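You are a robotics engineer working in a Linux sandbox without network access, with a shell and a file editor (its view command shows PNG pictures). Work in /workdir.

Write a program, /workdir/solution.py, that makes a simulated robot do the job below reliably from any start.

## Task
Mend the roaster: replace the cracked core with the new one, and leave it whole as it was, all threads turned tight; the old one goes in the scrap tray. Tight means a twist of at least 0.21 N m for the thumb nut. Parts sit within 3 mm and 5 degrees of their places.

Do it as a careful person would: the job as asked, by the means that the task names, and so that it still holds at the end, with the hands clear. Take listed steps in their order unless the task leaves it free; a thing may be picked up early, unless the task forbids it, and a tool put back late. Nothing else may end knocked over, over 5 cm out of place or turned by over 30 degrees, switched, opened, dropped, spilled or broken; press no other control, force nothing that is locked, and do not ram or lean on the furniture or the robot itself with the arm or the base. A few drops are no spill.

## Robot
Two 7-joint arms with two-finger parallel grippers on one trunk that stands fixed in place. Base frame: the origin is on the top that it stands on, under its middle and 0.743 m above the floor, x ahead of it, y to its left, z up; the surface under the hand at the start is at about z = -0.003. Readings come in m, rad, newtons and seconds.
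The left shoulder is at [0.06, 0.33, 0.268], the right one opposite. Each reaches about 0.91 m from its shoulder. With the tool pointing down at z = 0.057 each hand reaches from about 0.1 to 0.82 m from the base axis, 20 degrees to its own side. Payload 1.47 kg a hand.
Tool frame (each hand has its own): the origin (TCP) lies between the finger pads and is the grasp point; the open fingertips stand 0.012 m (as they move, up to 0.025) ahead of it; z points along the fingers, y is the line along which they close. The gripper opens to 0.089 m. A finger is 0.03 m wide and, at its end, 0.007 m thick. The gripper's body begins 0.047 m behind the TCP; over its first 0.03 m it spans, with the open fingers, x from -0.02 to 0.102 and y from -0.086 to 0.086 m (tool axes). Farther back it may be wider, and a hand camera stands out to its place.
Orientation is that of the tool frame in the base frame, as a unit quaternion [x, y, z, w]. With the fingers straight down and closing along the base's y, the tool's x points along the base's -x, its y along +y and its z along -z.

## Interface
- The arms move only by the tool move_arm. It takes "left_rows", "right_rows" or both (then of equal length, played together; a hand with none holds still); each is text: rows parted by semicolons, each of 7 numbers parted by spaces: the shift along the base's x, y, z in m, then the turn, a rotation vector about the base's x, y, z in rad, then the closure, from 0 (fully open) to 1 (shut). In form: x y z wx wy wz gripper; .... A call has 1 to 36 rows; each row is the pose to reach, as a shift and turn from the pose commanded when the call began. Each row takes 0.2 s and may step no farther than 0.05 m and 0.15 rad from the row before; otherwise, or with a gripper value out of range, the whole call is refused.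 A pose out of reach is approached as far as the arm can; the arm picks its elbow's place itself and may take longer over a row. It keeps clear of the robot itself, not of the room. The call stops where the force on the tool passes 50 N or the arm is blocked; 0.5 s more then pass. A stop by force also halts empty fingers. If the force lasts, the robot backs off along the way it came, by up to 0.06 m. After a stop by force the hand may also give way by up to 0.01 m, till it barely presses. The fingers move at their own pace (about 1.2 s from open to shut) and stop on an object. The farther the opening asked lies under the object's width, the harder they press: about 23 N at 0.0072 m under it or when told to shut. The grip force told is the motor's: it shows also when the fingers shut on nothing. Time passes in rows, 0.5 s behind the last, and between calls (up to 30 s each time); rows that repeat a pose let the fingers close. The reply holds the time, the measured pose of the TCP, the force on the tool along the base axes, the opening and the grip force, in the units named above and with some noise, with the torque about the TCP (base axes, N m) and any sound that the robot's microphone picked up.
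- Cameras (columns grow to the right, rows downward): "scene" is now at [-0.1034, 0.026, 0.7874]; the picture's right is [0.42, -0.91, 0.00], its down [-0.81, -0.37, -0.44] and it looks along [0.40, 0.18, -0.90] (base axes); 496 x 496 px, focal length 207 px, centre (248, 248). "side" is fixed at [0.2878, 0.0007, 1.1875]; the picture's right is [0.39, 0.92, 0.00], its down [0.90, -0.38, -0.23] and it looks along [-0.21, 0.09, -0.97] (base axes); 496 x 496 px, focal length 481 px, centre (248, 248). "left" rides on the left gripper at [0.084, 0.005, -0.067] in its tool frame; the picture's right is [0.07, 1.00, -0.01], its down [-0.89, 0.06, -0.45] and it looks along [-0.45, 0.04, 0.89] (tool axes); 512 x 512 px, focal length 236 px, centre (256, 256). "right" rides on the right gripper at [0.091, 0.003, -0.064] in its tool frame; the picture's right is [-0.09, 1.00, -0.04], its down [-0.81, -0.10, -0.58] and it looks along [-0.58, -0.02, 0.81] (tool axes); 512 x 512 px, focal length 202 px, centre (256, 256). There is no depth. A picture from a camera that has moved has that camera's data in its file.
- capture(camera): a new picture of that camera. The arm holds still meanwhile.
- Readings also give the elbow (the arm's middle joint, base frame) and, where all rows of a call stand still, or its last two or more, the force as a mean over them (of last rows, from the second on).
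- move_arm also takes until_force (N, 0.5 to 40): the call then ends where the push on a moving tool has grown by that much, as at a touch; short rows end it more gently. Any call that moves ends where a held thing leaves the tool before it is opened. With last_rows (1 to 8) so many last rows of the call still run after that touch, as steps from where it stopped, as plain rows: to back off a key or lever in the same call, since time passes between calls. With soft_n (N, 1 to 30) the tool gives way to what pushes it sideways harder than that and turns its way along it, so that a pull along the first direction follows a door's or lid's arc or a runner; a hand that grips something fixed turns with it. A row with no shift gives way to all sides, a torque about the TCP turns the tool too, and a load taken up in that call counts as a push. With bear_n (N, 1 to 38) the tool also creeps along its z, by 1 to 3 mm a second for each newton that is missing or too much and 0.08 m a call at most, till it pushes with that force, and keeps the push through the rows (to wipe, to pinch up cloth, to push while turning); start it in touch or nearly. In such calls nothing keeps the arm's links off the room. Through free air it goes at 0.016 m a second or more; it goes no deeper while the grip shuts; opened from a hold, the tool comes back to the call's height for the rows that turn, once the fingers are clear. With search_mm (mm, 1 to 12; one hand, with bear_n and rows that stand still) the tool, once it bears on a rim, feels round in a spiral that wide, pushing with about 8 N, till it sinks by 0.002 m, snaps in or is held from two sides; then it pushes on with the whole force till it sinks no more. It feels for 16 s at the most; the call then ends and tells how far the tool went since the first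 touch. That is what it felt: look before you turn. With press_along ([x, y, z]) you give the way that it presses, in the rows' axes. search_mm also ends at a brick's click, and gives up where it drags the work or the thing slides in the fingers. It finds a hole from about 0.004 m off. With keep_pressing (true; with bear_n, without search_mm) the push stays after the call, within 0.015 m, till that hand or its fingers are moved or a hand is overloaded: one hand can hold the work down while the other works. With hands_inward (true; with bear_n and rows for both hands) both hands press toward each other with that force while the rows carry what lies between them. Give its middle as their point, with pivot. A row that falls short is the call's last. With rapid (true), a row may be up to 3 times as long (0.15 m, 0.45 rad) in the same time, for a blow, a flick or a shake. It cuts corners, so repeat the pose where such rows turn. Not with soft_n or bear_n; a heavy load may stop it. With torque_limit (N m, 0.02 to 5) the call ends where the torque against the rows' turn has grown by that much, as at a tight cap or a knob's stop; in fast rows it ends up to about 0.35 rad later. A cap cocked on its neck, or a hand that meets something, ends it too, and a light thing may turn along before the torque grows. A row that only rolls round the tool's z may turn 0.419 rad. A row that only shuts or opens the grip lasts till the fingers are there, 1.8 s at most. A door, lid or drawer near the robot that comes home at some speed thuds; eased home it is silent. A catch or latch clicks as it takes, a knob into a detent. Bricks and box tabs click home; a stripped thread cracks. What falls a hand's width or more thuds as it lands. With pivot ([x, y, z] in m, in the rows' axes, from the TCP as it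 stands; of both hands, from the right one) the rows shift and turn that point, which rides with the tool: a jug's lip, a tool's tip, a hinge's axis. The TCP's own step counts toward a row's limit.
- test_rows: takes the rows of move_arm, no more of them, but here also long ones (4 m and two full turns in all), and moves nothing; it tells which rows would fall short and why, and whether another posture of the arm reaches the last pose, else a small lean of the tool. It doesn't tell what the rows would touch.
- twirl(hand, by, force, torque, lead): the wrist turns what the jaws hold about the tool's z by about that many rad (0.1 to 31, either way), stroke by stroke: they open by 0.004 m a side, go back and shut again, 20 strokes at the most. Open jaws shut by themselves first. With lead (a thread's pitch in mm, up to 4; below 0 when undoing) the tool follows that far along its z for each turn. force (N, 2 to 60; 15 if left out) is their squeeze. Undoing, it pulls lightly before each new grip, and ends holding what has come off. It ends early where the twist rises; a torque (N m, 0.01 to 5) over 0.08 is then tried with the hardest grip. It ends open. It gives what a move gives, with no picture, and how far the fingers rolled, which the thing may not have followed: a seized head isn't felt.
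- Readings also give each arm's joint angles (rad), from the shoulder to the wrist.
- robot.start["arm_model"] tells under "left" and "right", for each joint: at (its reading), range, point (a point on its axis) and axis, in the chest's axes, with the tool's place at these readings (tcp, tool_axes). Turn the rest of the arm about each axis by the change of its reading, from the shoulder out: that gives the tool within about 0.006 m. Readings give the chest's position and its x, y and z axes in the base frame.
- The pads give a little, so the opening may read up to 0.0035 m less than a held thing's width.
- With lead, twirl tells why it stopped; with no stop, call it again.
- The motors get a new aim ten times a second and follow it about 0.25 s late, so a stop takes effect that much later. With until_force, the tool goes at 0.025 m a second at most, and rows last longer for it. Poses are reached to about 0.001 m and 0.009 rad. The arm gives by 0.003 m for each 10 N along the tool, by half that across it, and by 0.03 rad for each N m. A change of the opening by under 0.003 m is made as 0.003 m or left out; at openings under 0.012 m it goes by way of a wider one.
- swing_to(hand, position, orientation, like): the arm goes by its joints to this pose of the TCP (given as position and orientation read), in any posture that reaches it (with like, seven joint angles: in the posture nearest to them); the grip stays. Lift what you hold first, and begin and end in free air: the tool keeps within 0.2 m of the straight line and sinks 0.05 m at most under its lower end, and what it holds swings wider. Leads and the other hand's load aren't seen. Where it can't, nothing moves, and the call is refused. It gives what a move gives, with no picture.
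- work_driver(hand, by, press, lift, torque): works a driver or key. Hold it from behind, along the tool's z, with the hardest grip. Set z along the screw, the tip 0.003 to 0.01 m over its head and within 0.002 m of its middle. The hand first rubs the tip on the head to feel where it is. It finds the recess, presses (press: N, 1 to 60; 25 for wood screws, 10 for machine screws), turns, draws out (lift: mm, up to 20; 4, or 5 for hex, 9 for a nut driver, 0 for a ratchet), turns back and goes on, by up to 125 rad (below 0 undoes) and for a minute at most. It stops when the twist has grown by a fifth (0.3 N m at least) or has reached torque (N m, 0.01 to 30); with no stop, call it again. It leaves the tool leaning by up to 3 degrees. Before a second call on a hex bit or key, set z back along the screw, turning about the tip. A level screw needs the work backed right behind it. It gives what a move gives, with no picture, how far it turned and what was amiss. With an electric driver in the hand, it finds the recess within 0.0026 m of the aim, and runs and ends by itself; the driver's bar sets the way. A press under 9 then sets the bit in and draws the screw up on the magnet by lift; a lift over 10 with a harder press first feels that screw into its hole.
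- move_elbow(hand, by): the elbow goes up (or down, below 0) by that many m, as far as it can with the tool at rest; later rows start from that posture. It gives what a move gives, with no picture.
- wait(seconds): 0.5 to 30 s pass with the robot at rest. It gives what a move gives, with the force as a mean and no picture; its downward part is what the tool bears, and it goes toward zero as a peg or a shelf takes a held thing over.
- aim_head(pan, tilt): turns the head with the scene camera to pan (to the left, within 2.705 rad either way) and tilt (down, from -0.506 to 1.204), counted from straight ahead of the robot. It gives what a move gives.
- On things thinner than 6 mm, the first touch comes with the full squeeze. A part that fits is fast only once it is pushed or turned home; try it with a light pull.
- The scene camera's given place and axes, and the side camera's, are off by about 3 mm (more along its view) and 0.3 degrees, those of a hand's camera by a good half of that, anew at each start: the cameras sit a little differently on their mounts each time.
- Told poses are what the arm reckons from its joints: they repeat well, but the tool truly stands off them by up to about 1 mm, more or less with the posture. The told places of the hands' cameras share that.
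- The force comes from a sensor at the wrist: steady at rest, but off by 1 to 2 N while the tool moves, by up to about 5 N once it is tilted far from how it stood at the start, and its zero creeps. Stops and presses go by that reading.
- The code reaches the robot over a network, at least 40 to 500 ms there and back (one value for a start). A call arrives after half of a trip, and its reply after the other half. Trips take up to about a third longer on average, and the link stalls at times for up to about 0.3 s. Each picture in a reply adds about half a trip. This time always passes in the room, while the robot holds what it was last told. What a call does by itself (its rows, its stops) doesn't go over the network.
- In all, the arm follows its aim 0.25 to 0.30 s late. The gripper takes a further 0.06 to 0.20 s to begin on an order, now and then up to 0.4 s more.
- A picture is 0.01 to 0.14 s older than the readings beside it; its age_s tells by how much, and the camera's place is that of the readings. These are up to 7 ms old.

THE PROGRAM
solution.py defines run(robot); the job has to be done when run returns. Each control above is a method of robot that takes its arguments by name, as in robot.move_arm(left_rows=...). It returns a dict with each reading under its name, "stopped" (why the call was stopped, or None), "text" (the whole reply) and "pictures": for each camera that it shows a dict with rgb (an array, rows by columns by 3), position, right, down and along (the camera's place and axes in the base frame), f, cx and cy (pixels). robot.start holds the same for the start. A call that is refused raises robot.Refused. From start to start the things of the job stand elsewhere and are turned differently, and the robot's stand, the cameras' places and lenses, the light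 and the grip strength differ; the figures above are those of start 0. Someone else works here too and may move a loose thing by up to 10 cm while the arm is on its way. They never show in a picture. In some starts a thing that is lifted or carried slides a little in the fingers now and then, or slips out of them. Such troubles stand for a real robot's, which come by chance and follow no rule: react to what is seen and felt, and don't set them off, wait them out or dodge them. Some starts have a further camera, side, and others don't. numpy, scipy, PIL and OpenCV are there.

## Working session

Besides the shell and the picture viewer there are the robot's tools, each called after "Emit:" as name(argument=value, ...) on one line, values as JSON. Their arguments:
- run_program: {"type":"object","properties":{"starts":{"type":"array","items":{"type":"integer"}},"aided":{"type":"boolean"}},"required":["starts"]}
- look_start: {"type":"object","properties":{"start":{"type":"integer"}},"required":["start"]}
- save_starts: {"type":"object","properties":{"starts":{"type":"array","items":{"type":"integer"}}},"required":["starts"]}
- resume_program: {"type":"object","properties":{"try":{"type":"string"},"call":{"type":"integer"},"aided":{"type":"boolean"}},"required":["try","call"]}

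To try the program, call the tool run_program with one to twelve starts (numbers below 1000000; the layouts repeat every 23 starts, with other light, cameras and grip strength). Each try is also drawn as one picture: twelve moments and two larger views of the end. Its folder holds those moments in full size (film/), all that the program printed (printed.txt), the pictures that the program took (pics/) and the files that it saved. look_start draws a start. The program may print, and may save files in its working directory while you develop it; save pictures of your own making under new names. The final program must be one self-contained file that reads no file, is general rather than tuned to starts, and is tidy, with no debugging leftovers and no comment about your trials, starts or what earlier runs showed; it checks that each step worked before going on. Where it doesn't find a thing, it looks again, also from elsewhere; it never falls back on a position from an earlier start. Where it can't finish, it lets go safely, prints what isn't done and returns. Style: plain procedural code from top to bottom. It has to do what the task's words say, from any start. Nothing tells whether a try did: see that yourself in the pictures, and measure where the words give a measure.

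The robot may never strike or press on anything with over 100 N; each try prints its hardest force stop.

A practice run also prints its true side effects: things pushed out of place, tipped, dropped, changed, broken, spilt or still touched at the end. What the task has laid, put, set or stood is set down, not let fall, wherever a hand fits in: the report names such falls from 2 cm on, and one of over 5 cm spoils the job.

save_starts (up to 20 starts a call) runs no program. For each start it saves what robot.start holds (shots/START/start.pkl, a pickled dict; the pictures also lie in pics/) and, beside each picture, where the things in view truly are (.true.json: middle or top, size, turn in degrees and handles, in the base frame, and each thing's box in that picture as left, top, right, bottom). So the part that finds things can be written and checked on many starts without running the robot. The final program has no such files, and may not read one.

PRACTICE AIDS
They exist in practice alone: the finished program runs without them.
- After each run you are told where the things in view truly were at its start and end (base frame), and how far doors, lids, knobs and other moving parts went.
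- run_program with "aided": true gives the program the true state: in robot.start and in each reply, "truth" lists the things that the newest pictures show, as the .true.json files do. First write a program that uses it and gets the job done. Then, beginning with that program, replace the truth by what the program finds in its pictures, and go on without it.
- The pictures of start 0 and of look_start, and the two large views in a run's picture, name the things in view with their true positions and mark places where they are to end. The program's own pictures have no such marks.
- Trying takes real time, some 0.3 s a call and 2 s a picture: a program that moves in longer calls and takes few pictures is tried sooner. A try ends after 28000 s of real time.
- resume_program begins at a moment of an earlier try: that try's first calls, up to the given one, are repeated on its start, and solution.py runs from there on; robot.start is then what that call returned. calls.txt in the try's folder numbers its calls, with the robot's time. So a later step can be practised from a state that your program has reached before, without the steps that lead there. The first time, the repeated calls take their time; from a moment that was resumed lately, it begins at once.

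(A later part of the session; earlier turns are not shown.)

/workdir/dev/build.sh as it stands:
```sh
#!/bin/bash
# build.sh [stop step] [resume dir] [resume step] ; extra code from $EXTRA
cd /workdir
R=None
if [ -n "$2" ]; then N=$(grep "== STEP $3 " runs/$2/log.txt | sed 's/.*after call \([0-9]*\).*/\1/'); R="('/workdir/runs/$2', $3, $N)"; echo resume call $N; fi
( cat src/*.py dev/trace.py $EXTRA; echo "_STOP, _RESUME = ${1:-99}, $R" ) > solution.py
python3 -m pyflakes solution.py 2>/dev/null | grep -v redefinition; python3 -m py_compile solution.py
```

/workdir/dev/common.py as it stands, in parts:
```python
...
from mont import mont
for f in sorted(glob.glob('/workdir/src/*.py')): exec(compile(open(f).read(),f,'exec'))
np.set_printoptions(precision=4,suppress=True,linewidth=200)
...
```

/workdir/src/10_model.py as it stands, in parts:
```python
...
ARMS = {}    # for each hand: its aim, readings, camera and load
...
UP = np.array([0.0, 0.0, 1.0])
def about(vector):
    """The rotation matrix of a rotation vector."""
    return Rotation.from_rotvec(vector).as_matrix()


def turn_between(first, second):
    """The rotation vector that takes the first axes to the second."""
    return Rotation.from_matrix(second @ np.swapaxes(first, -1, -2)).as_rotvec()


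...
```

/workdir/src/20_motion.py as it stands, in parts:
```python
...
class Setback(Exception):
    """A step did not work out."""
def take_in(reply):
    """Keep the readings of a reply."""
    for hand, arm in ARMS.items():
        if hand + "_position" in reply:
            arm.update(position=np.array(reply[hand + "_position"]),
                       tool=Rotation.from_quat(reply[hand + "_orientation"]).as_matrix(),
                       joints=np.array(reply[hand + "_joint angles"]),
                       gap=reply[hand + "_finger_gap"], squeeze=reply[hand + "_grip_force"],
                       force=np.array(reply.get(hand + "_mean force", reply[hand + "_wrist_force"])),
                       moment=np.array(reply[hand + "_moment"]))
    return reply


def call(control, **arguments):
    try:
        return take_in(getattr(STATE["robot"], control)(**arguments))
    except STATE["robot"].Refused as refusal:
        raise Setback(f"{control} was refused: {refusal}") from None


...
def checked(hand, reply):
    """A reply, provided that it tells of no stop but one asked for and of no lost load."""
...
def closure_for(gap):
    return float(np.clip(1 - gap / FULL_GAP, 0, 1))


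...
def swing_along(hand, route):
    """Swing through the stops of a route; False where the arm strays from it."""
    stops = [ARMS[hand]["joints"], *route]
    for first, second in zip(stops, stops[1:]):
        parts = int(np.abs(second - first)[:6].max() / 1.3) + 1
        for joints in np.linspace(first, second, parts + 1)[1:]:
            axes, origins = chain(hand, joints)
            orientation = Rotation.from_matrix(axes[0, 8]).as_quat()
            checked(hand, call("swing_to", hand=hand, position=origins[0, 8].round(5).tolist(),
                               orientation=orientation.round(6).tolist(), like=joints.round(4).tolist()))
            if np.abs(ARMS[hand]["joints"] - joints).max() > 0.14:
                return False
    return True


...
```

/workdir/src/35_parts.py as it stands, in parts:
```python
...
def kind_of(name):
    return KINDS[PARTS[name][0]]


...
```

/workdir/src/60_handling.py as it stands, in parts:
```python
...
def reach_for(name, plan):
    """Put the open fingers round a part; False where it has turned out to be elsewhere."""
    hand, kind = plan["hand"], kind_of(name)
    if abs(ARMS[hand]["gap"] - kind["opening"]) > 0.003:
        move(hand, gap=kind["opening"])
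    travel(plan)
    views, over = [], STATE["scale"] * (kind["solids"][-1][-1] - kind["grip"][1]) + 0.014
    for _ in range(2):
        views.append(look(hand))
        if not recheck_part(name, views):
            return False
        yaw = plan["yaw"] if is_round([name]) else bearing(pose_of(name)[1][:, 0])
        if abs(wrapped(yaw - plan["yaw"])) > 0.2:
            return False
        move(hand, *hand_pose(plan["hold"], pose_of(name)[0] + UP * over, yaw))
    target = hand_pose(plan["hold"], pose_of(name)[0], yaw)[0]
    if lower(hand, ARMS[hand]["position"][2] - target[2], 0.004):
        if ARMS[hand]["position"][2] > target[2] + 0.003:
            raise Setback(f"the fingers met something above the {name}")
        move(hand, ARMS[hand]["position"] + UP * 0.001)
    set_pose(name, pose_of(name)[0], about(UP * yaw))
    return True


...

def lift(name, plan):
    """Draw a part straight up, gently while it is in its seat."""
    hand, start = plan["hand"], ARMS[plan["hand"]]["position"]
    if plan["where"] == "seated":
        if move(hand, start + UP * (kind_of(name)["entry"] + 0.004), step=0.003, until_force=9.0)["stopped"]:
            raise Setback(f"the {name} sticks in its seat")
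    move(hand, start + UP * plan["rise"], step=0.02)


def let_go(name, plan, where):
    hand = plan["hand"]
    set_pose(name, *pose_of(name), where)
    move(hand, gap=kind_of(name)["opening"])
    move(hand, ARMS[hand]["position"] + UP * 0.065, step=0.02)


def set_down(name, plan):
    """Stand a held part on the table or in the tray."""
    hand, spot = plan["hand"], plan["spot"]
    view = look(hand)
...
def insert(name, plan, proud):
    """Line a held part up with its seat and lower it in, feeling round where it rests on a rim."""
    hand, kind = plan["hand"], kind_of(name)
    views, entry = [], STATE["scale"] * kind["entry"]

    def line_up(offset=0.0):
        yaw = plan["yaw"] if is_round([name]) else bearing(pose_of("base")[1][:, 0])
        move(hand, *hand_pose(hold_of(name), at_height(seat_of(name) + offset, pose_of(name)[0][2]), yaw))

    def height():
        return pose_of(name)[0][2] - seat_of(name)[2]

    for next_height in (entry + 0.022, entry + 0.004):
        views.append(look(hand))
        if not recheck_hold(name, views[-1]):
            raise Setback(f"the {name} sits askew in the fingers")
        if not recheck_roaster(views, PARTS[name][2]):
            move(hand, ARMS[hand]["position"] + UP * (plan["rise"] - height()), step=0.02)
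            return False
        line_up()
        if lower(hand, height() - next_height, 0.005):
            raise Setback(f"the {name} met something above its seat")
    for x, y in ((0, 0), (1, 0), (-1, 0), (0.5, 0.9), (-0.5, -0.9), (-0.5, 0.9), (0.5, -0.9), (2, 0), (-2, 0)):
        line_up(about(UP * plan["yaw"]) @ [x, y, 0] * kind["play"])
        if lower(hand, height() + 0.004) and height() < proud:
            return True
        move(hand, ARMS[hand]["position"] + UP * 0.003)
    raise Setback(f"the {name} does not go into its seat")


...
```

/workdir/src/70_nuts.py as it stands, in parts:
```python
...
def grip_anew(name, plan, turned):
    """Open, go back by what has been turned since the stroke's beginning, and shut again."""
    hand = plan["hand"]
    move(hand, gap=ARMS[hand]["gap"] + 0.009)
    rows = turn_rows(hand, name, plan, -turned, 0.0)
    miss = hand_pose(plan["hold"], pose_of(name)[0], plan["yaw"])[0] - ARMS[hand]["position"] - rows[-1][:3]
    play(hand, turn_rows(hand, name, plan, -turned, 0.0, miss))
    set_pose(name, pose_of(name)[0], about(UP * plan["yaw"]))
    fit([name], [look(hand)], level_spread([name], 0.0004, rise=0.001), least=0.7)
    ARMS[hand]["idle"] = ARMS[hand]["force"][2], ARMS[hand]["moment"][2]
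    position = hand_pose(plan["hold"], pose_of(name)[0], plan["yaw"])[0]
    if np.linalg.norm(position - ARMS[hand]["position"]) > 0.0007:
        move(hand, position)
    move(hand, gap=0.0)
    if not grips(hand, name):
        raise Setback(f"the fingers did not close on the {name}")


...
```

```bash
cd /workdir && grep -h -B2 -A3 "bear_n" runs/012*/printed.txt | grep -v capture | cut -c1-260 | head -24
```

```text
     T thumb nut [0.21, 0.07, 0.004] 27.0 0 [-0.004, 0.012] [0.026, 0.026, 0.015]
     T roaster base [0.173, -0.145, 0.084] -78.0 0 [-0.004, 0.171] [0.163, 0.175, 0.175]
#32 301.9 move_arm left [0.1641,-0.0746,0.1925] yaw2.11 F[1.4,3.4,2.9] M[0.08,0.04,0.03] g0.0248/27.7 {'torque_limit': 0.15, 'bear_n': 4}  
     T thumb nut [0.164, -0.075, 0.173] -72.0 0 [0.166, 0.181] [0.026, 0.026, 0.015]
     T thumb nut [0.21, 0.07, 0.004] 27.0 0 [-0.004, 0.012] [0.026, 0.026, 0.015]
#34 307.9 move_arm left [0.1633,-0.0753,0.1907] yaw1.03 F[-1.3,0.7,0.] M[0.02,0.05,0.02] g0.0251/28.2   
#35 311.8 move_arm left [0.1641,-0.0754,0.1899] yaw2.10 F[-1.3,2.4,4.] M[0.06,0.05,0.03] g0.0248/27.5 {'torque_limit': 0.15, 'bear_n': 4}  
     T thumb nut [0.164, -0.075, 0.172] -11.0 0 [0.165, 0.18] [0.026, 0.026, 0.015]
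     T thumb nut [0.21, 0.07, 0.004] 27.0 0 [-0.004, 0.012] [0.026, 0.026, 0.015]
--
#95 434.5 move_arm left [0.1951,-0.2123,0.2031] yaw1.54 F[0.,0.,-0.5] M[0.02,0.,0.] g0.0257/28.1   
#96 436.3 move_arm left [0.1945,-0.212,0.1977] yaw1.54 F[-0.2,0.7,-0.1] M[0.04,0.02,0.] g0.0257/27.6 {'until_force': 3} stopped in row 5 (left hand): the force on the tool changed by as much as was asked; the commanded pose now lies on the row's line, as far a
#97 439.4 move_arm left [0.1934,-0.2128,0.1959] yaw-2.14 F[-2.5,0.3,2.6] M[0.,0.04,0.01] g0.0257/27.9 {'torque_limit': 0.15, 'bear_n': 4}  {'left hand out of reach, approached as far as the arm can': "row 10 (row 10: the arm would meet the robot's body; short 
     T thumb nut [0.164, -0.075, 0.167] -90.0 0 [0.16, 0.175] [0.026, 0.026, 0.015]
     T thumb nut [0.194, -0.212, 0.176] 55.0 1 [0.168, 0.184] [0.026, 0.026, 0.015]
#99 444.3 move_arm left [0.1947,-0.2126,0.1945] yaw2.24 F[0.1,0.,-0.1] M[0.01,0.01,0.] g0.0343/0.1   {'left hand out of reach, approached as far as the arm can': "row 13 (row 13: the arm would meet the robot's body; short by 0.0 m and 0.419 rad)"}
#100 447.7 move_arm left [0.1945,-0.2119,0.1937] yaw-2.11 F[-2.,3.5,3.3] M[0.06,0.07,0.01] g0.0257/28.4 {'torque_limit': 0.15, 'bear_n': 4}  {'left hand out of reach, approached as far as the arm can': "row 11 (row 11: the arm would meet the robot's body; shor
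     T thumb nut [0.164, -0.075, 0.167] -90.0 0 [0.16, 0.175] [0.026, 0.026, 0.015]
     T thumb nut [0.194, -0.213, 0.175] 175.0 0 [0.168, 0.183] [0.026, 0.026, 0.015]
```

```bash
cd /workdir && cat > dev/ed.py <<'E'
def sub(f,*pairs):
    p='/workdir/src/'+f if '/' not in f else f
    import glob; p=glob.glob(p+'*')[0]; s=open(p).read()
    for a,b in zip(pairs[::2],pairs[1::2]):
        assert s.count(a)>=1,(f,a[:70]); s=s.replace(a,b)
    open(p,'w').write(s)
def put(text,after=None):
    """replace (or add after a function) top-level functions by name"""
    import re,glob
    for body in re.split(r'\n\n\n(?=def )',text.strip('\n')):
        name=re.match(r'def (\w+)',body)[1]
        for key,keep in ((name,False),(after,True)):
            hit=[(p,m) for p in glob.glob('/workdir/src/*.py') for m in [re.search(r'^def %s\(.*?(?=\n\n\n\S|\n*\Z)'%key,open(p).read(),re.S|re.M)] if m]
            if hit:
                p,m=hit[0]; s=m.string; open(p,'w').write(s[:m.start()]+(m[0]+'\n\n\n')*keep+body+s[m.end():]); break
        else: raise KeyError(name)
        after=name
def drop(name):
    import re,glob
    for p in glob.glob('/workdir/src/*.py'):
        s=open(p).read(); t=re.sub(r'\n\n\ndef %s\(.*?(?=\n\n\n\S|\n*\Z)'%name,'',s,count=1,flags=re.S)
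        if t!=s: open(p,'w').write(t); return
    raise KeyError(name)
E
python3 - <<'E'
exec(open('/workdir/dev/ed.py').read())
put('''
def note_aim(hand, position, tool):
    """Keep the pose that rows start from: the one last asked for, unless the arm did not get there."""
    arm = ARMS[hand]
    there = (np.linalg.norm(position - arm["position"]) < 0.004
             and np.linalg.norm(turn_between(tool, arm["tool"])) < 0.025)
    arm["aim"], arm["aimed tool"] = (position, tool) if there else (arm["position"], arm["tool"])


def play(hand, rows, **options):
    """Run rows of shift, turn and closure with one hand."""
    arm, last = ARMS[hand], np.array(rows[-1])
    text = "; ".join(" ".join(f"{value:.5f}" for value in row) for row in rows)
    reply = call("move_arm", **{hand + "_rows": text}, **options)
    arm["closure"], shift = last[6], last[:3]
    if not reply["stopped"]:
        note_aim(hand, arm["aim"] + shift, about(last[3:6]) @ arm["aimed tool"])
    elif "row's line" in reply["stopped"]:
        done = (arm["position"] - arm["aim"]) @ shift / (shift @ shift + 1e-12)
        note_aim(hand, arm["aim"] + done * shift, arm["aimed tool"])
    else:
        note_aim(hand, arm["position"], arm["tool"])
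    return checked(hand, reply)


def move(hand, position=None, tool=None, gap=None, step=0.04, rest=0, **options):
    """Go straight to a pose; rest is the number of still rows at the end."""
    arm = ARMS[hand]
    shift = np.zeros(3) if position is None else position - arm["aim"]
    turn = np.zeros(3) if tool is None else turn_between(arm["aimed tool"], tool)
    closure = arm["closure"] if gap is None else closure_for(gap)
    count = max(np.linalg.norm(shift) / step, np.linalg.norm(turn) / 0.14)
    count = int(np.clip(np.ceil(count), 1, 36 - rest))
    shares = np.r_[np.arange(1, count + 1) / count, np.ones(rest)]
    return play(hand, [[*(shift * s), *(turn * s), closure] for s in shares], **options)


def rise(hand, distance, step=0.02, **options):
    return move(hand, ARMS[hand]["aim"] + UP * distance, step=step, **options)


def lower(hand, distance, step=0.0015):
    """Go down by a distance at most; True where something is felt, twice over, on the way."""
    bottom = ARMS[hand]["position"][2] - distance
    for _ in range(3):
        height = ARMS[hand]["aim"][2]
        if not rise(hand, bottom - height, step, until_force=3.0)["stopped"]:
            return False
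        if ARMS[hand]["position"][2] > height - 0.001:
            break
    return True
''','checked')
sub('20','''            checked(hand, call("swing_to", hand=hand, position=origins[0, 8].round(5).tolist(),
                               orientation=orientation.round(6).tolist(), like=joints.round(4).tolist()))
''','''            reply = call("swing_to", hand=hand, position=origins[0, 8].round(5).tolist(),
                         orientation=orientation.round(6).tolist(), like=joints.round(4).tolist())
            note_aim(hand, origins[0, 8], axes[0, 8])
            checked(hand, reply)
''')
sub('80','''    for hand, arm in ARMS.items():
''','''    for hand, arm in ARMS.items():
        note_aim(hand, arm["position"], arm["tool"])
''')
sub('60','move(hand, ARMS[hand]["position"] + UP * 0.001)','rise(hand, 0.001)','move(hand, ARMS[hand]["position"] + UP * 0.065, step=0.02)','rise(hand, 0.065)',
'move(hand, ARMS[hand]["position"] + UP * (plan["rise"] - height()), step=0.02)','rise(hand, plan["rise"] - height())','move(hand, ARMS[hand]["position"] + UP * 0.003)','rise(hand, 0.003)')
put('''
def lift(name, plan):
    """Draw a part straight up, gently while it is in its seat."""
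    gently = kind_of(name)["entry"] + 0.004 if plan["where"] == "seated" else 0.0
    if gently and rise(plan["hand"], gently, 0.003, until_force=9.0)["stopped"]:
        raise Setback(f"the {name} sticks in its seat")
    rise(plan["hand"], plan["rise"] - gently)


def comes_away(hand):
    """Whether a gripped nut follows a light pull."""
    height = ARMS[hand]["position"][2]
    pull = height + 0.0025 - ARMS[hand]["aim"][2]
    rise(hand, pull, rest=2)
    if ARMS[hand]["force"][2] > -2.0 and ARMS[hand]["position"][2] > height + 0.0012:
        return True
    rise(hand, -0.0025)
    return False
''')
sub('70','- ARMS[hand]["position"] - rows[-1][:3]','- ARMS[hand]["aim"] - rows[-1][:3]','position - ARMS[hand]["position"]) > 0.0007','position - ARMS[hand]["aim"]) > 0.0006')
E
dev/build.sh
```

```text
(no output)
```

Emit:
run_program(starts=[0,2,3,7,13,17,1,21], aided=true)

```text
start 0: the program ran to its end; ended at 422 s after 230 calls; force stops 0; side effects: none; picture: runs/018_start0/film.png
truly, at the start (base frame, m): roaster base middle [0.147, 0.15, 0.088], turned -96.0 degrees; new core middle [0.096, 0.563, 0.059], turned -75.0 degrees; roaster jacket middle [0.153, 0.15, 0.108], turned -96.0 degrees; clamp yoke middle [0.153, 0.15, 0.162], turned -96.0 degrees; roaster lid middle [0.153, 0.15, 0.199], turned -96.0 degrees; thumb nut middle [0.16, 0.222, 0.176], turned -96.0 degrees; thumb nut middle [0.145, 0.077, 0.176], turned -96.0 degrees; scrap tray top [0.058, -0.176, 0.001], turned -108.0 degrees; wire basket middle [0.533, 0.542, 0.053], turned -100.0 degrees
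truly, at the end (base frame, m): roaster base middle [0.147, 0.15, 0.088], turned -96.0 degrees; new core middle [0.096, 0.563, 0.059], turned -75.0 degrees; roaster jacket middle [0.405, -0.361, 0.078], turned -180.0 degrees; clamp yoke middle [0.295, -0.236, 0.003], turned 0.0 degrees; roaster lid middle [0.208, -0.03, 0.016], turned 0.0 degrees; thumb nut middle [0.363, 0.417, 0.005], turned -151.0 degrees; thumb nut middle [0.285, 0.235, 0.005], turned 56.0 degrees; cracked core middle [0.065, -0.179, 0.063], turned 17.0 degrees; scrap tray top [0.058, -0.176, 0.001], turned -108.0 degrees; scrap tray middle [0.058, -0.176, 0.012], turned -108.0 degrees

start 2: the program ran to its end; ended at 294 s after 159 calls; force stops 0; side effects: spare yoke is still touched; picture: runs/018_start2/film.png
truly, at the start (base frame, m): roaster base middle [0.173, -0.145, 0.084], turned -78.0 degrees; new core middle [-0.011, 0.139, 0.056], turned -69.0 degrees; roaster jacket middle [0.179, -0.144, 0.103], turned -78.0 degrees; clamp yoke middle [0.179, -0.144, 0.155], turned -78.0 degrees; roaster lid middle [0.179, -0.144, 0.19], turned -78.0 degrees; thumb nut middle [0.164, -0.075, 0.168], turned -78.0 degrees; thumb nut middle [0.194, -0.212, 0.168], turned -78.0 degrees; scrap tray top [0.215, -0.467, 0.001], turned -89.0 degrees; leaflet middle [0.413, -0.057, 0.119], turned -71.0 degrees
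truly, at the end (base frame, m): roaster base middle [0.173, -0.146, 0.084], turned -77.0 degrees; new core middle [-0.011, 0.139, 0.056], turned -69.0 degrees; roaster jacket middle [0.179, -0.144, 0.103], turned -77.0 degrees; clamp yoke middle [0.178, -0.145, 0.216], turned -77.0 degrees; roaster lid middle [0.156, 0.065, 0.014], turned 45.0 degrees; thumb nut middle [-0.02, -0.131, 0.004], turned -60.0 degrees; thumb nut middle [0.309, -0.296, 0.004], turned -151.0 degrees; cracked core middle [0.179, -0.144, 0.084], turned -77.0 degrees; scrap tray top [0.215, -0.467, 0.001], turned -89.0 degrees; leaflet middle [0.413, -0.057, 0.119], turned -71.0 degrees; scrap tray middle [0.215, -0.467, 0.013], turned -89.0 degrees

start 3: the program ran to its end; ended at 168 s after 92 calls; force stops 0; side effects: none; picture: runs/018_start3/film.png
truly, at the start (base frame, m): roaster base middle [0.187, -0.129, 0.091], turned -65.0 degrees; new core middle [0.052, 0.123, 0.061], turned -75.0 degrees; roaster jacket middle [0.193, -0.127, 0.111], turned -65.0 degrees; clamp yoke middle [0.193, -0.127, 0.167], turned -65.0 degrees; roaster lid middle [0.193, -0.127, 0.205], turned -65.0 degrees; thumb nut middle [0.16, -0.059, 0.181], turned -65.0 degrees; thumb nut middle [0.225, -0.194, 0.181], turned -65.0 degrees; scrap tray top [0.157, -0.508, 0.001], turned -80.0 degrees; leaflet middle [0.451, -0.252, 0.122], turned -97.0 degrees; scrap tray middle [0.157, -0.508, 0.011], turned -80.0 degrees
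truly, at the end (base frame, m): roaster base middle [0.187, -0.129, 0.091], turned -65.0 degrees; new core middle [0.052, 0.123, 0.061], turned -75.0 degrees; roaster jacket middle [0.193, -0.127, 0.111], turned -65.0 degrees; clamp yoke middle [0.193, -0.127, 0.167], turned -65.0 degrees; roaster lid middle [-0.016, -0.164, 0.016], turned -90.0 degrees; thumb nut middle [0.16, -0.059, 0.181], turned -64.0 degrees; thumb nut middle [0.304, 0.02, 0.005], turned 72.0 degrees; cracked core middle [0.193, -0.127, 0.091], turned -65.0 degrees; scrap tray top [0.157, -0.508, 0.001], turned -80.0 degrees; wire basket middle [0.492, 0.238, 0.061], turned -105.0 degrees; leaflet middle [0.451, -0.252, 0.122], turned -97.0 degrees; scrap tray middle [0.157, -0.508, 0.011], turned -80.0 degrees

start 7: the program ran to its end; ended at 456 s after 259 calls; force stops 0; side effects: none; picture: runs/018_start7/film.png
truly, at the start (base frame, m): roaster base middle [0.19, -0.113, 0.092], turned -72.0 degrees; new core middle [0.054, 0.166, 0.06], turned -109.0 degrees; roaster jacket middle [0.196, -0.111, 0.114], turned -72.0 degrees; clamp yoke middle [0.196, -0.111, 0.173], turned -72.0 degrees; roaster lid middle [0.196, -0.111, 0.213], turned -72.0 degrees; thumb nut middle [0.172, -0.035, 0.188], turned -72.0 degrees; thumb nut middle [0.22, -0.187, 0.188], turned -72.0 degrees; scrap tray top [0.184, -0.518, -0.003], turned -71.0 degrees; leaflet middle [0.482, -0.132, 0.125], turned -91.0 degrees
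truly, at the end (base frame, m): roaster base middle [0.19, -0.113, 0.092], turned -72.0 degrees; new core middle [0.054, 0.166, 0.06], turned -109.0 degrees; roaster jacket middle [0.57, -0.526, 0.081], turned -157.0 degrees; clamp yoke middle [0.275, 0.205, -0.001], turned 90.0 degrees; roaster lid middle [0.009, -0.155, 0.013], turned -90.0 degrees; thumb nut middle [0.309, 0.03, 0.001], turned -106.0 degrees; thumb nut middle [0.235, 0.085, 0.003], turned -169.0 degrees; cracked core middle [0.168, 0.089, 0.034], turned -97.0 degrees; scrap tray top [0.184, -0.518, -0.003], turned -71.0 degrees; wire basket middle [0.462, 0.316, 0.052], turned -85.0 degrees

start 13: the program ran to its end; ended at 586 s after 335 calls; force stops 0; side effects: spare yoke is still touched; picture: runs/018_start13/film.png
truly, at the start (base frame, m): roaster base middle [0.172, -0.162, 0.091], turned -107.0 degrees; new core middle [0.004, 0.176, 0.06], turned -44.0 degrees; roaster jacket middle [0.178, -0.164, 0.112], turned -107.0 degrees; clamp yoke middle [0.178, -0.164, 0.17], turned -107.0 degrees; roaster lid middle [0.178, -0.164, 0.209], turned -107.0 degrees; thumb nut middle [0.2, -0.09, 0.184], turned -107.0 degrees; thumb nut middle [0.156, -0.238, 0.184], turned -107.0 degrees; scrap tray top [0.126, -0.533, -0.001], turned -89.0 degrees; leaflet middle [0.444, -0.108, 0.123], turned -101.0 degrees; scrap tray middle [0.126, -0.533, 0.009], turned -89.0 degrees
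truly, at the end (base frame, m): roaster base middle [0.172, -0.162, 0.091], turned -107.0 degrees; new core middle [0.178, -0.165, 0.092], turned 141.0 degrees; roaster jacket middle [0.178, -0.164, 0.112], turned 97.0 degrees; clamp yoke middle [0.178, -0.161, 0.252], turned -108.0 degrees; roaster lid middle [0.27, 0.024, 0.014], turned -90.0 degrees; thumb nut middle [0.156, 0.034, 0.003], turned 90.0 degrees; thumb nut middle [0.305, -0.381, 0.003], turned 68.0 degrees; cracked core middle [0.125, -0.532, 0.064], turned 158.0 degrees; scrap tray top [0.126, -0.533, -0.001], turned -89.0 degrees; leaflet middle [0.444, -0.108, 0.123], turned -101.0 degrees; scrap tray middle [0.126, -0.533, 0.009], turned -89.0 degrees

start 17: the program ran to its end; ended at 614 s after 371 calls; force stops 0; side effects: spare core old is still touched; picture: runs/018_start17/film.png
truly, at the start (base frame, m): roaster base middle [0.108, -0.156, 0.079], turned -106.0 degrees; new core middle [0.152, 0.2, 0.051], turned -59.0 degrees; roaster jacket middle [0.114, -0.158, 0.098], turned -106.0 degrees; clamp yoke middle [0.114, -0.158, 0.151], turned -106.0 degrees; roaster lid middle [0.114, -0.158, 0.185], turned -106.0 degrees; thumb nut middle [0.133, -0.091, 0.163], turned -106.0 degrees; thumb nut middle [0.095, -0.225, 0.163], turned -106.0 degrees; scrap tray top [0.038, -0.561, -0.004], turned -85.0 degrees; leaflet middle [0.363, -0.212, 0.12], turned -107.0 degrees; scrap tray middle [0.038, -0.561, 0.007], turned -85.0 degrees; wire basket middle [0.46, 0.145, 0.048], turned -83.0 degrees
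truly, at the end (base frame, m): roaster base middle [0.108, -0.156, 0.079], turned -106.0 degrees; new core middle [0.152, 0.2, 0.051], turned -59.0 degrees; roaster jacket middle [0.022, 0.156, 0.07], turned -68.0 degrees; clamp yoke middle [0.27, 0.145, -0.002], turned 90.0 degrees; roaster lid middle [0.224, 0.02, 0.01], turned -68.0 degrees; thumb nut middle [-0.08, -0.2, 0.0], turned 45.0 degrees; thumb nut middle [-0.065, -0.109, 0.0], turned -162.0 degrees; cracked core middle [0.114, -0.158, 0.248], turned -106.0 degrees; scrap tray top [0.038, -0.561, -0.004], turned -85.0 degrees; leaflet middle [0.363, -0.212, 0.12], turned -107.0 degrees

start 1: the program ran to its end; ended at 36 s after 17 calls; force stops 1, the hardest at 136 N; side effects: none; picture: runs/018_start1/film.png
truly, at the start (base frame, m): roaster base middle [0.039, 0.17, 0.079], turned 88.0 degrees; new core middle [0.091, -0.233, 0.051], turned 100.0 degrees; roaster jacket middle [0.034, 0.17, 0.097], turned 88.0 degrees; clamp yoke middle [0.034, 0.17, 0.149], turned 88.0 degrees; roaster lid middle [0.034, 0.17, 0.184], turned 88.0 degrees; thumb nut middle [0.032, 0.101, 0.162], turned 88.0 degrees; thumb nut middle [0.036, 0.239, 0.162], turned 88.0 degrees; scrap tray top [0.032, 0.492, -0.003], turned 96.0 degrees
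truly, at the end (base frame, m): roaster base middle [0.039, 0.17, 0.079], turned 88.0 degrees; new core middle [0.091, -0.233, 0.051], turned 100.0 degrees; roaster jacket middle [0.034, 0.17, 0.097], turned 88.0 degrees; clamp yoke middle [0.034, 0.17, 0.149], turned 88.0 degrees; roaster lid middle [0.034, 0.17, 0.184], turned 88.0 degrees; thumb nut middle [0.032, 0.101, 0.162], turned 88.0 degrees; thumb nut middle [0.036, 0.239, 0.162], turned 88.0 degrees; scrap tray top [0.032, 0.492, -0.003], turned 96.0 degrees; leaflet middle [-0.229, 0.099, 0.129], turned 100.0 degrees; wire basket middle [-0.321, -0.332, 0.055], turned 74.0 degrees

start 21: the program ran to its end; ended at 135 s after 85 calls; force stops 0; side effects: none; picture: runs/018_start21/film.png
truly, at the start (base frame, m): roaster base middle [0.104, -0.157, 0.085], turned 84.0 degrees; new core middle [0.135, -0.451, 0.058], turned 118.0 degrees; roaster jacket middle [0.098, -0.156, 0.104], turned 84.0 degrees; clamp yoke middle [0.098, -0.156, 0.156], turned 84.0 degrees; roaster lid middle [0.098, -0.156, 0.191], turned 84.0 degrees; thumb nut middle [0.091, -0.226, 0.169], turned 84.0 degrees; thumb nut middle [0.105, -0.087, 0.169], turned 84.0 degrees; scrap tray top [0.058, 0.184, 0.003], turned 99.0 degrees
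truly, at the end (base frame, m): roaster base middle [0.104, -0.157, 0.085], turned 84.0 degrees; new core middle [0.135, -0.451, 0.058], turned 118.0 degrees; roaster jacket middle [0.098, -0.156, 0.104], turned 84.0 degrees; clamp yoke middle [0.098, -0.156, 0.156], turned 84.0 degrees; roaster lid middle [0.205, 0.024, 0.016], turned 158.0 degrees; thumb nut middle [0.091, -0.226, 0.169], turned 84.0 degrees; thumb nut middle [0.105, -0.087, 0.176], turned -97.0 degrees; cracked core middle [0.098, -0.156, 0.086], turned 84.0 degrees; scrap tray top [0.058, 0.184, 0.003], turned 99.0 degrees; scrap tray middle [0.058, 0.184, 0.013], turned 99.0 degrees; leaflet middle [-0.251, -0.187, 0.138], turned 79.0 degrees
```

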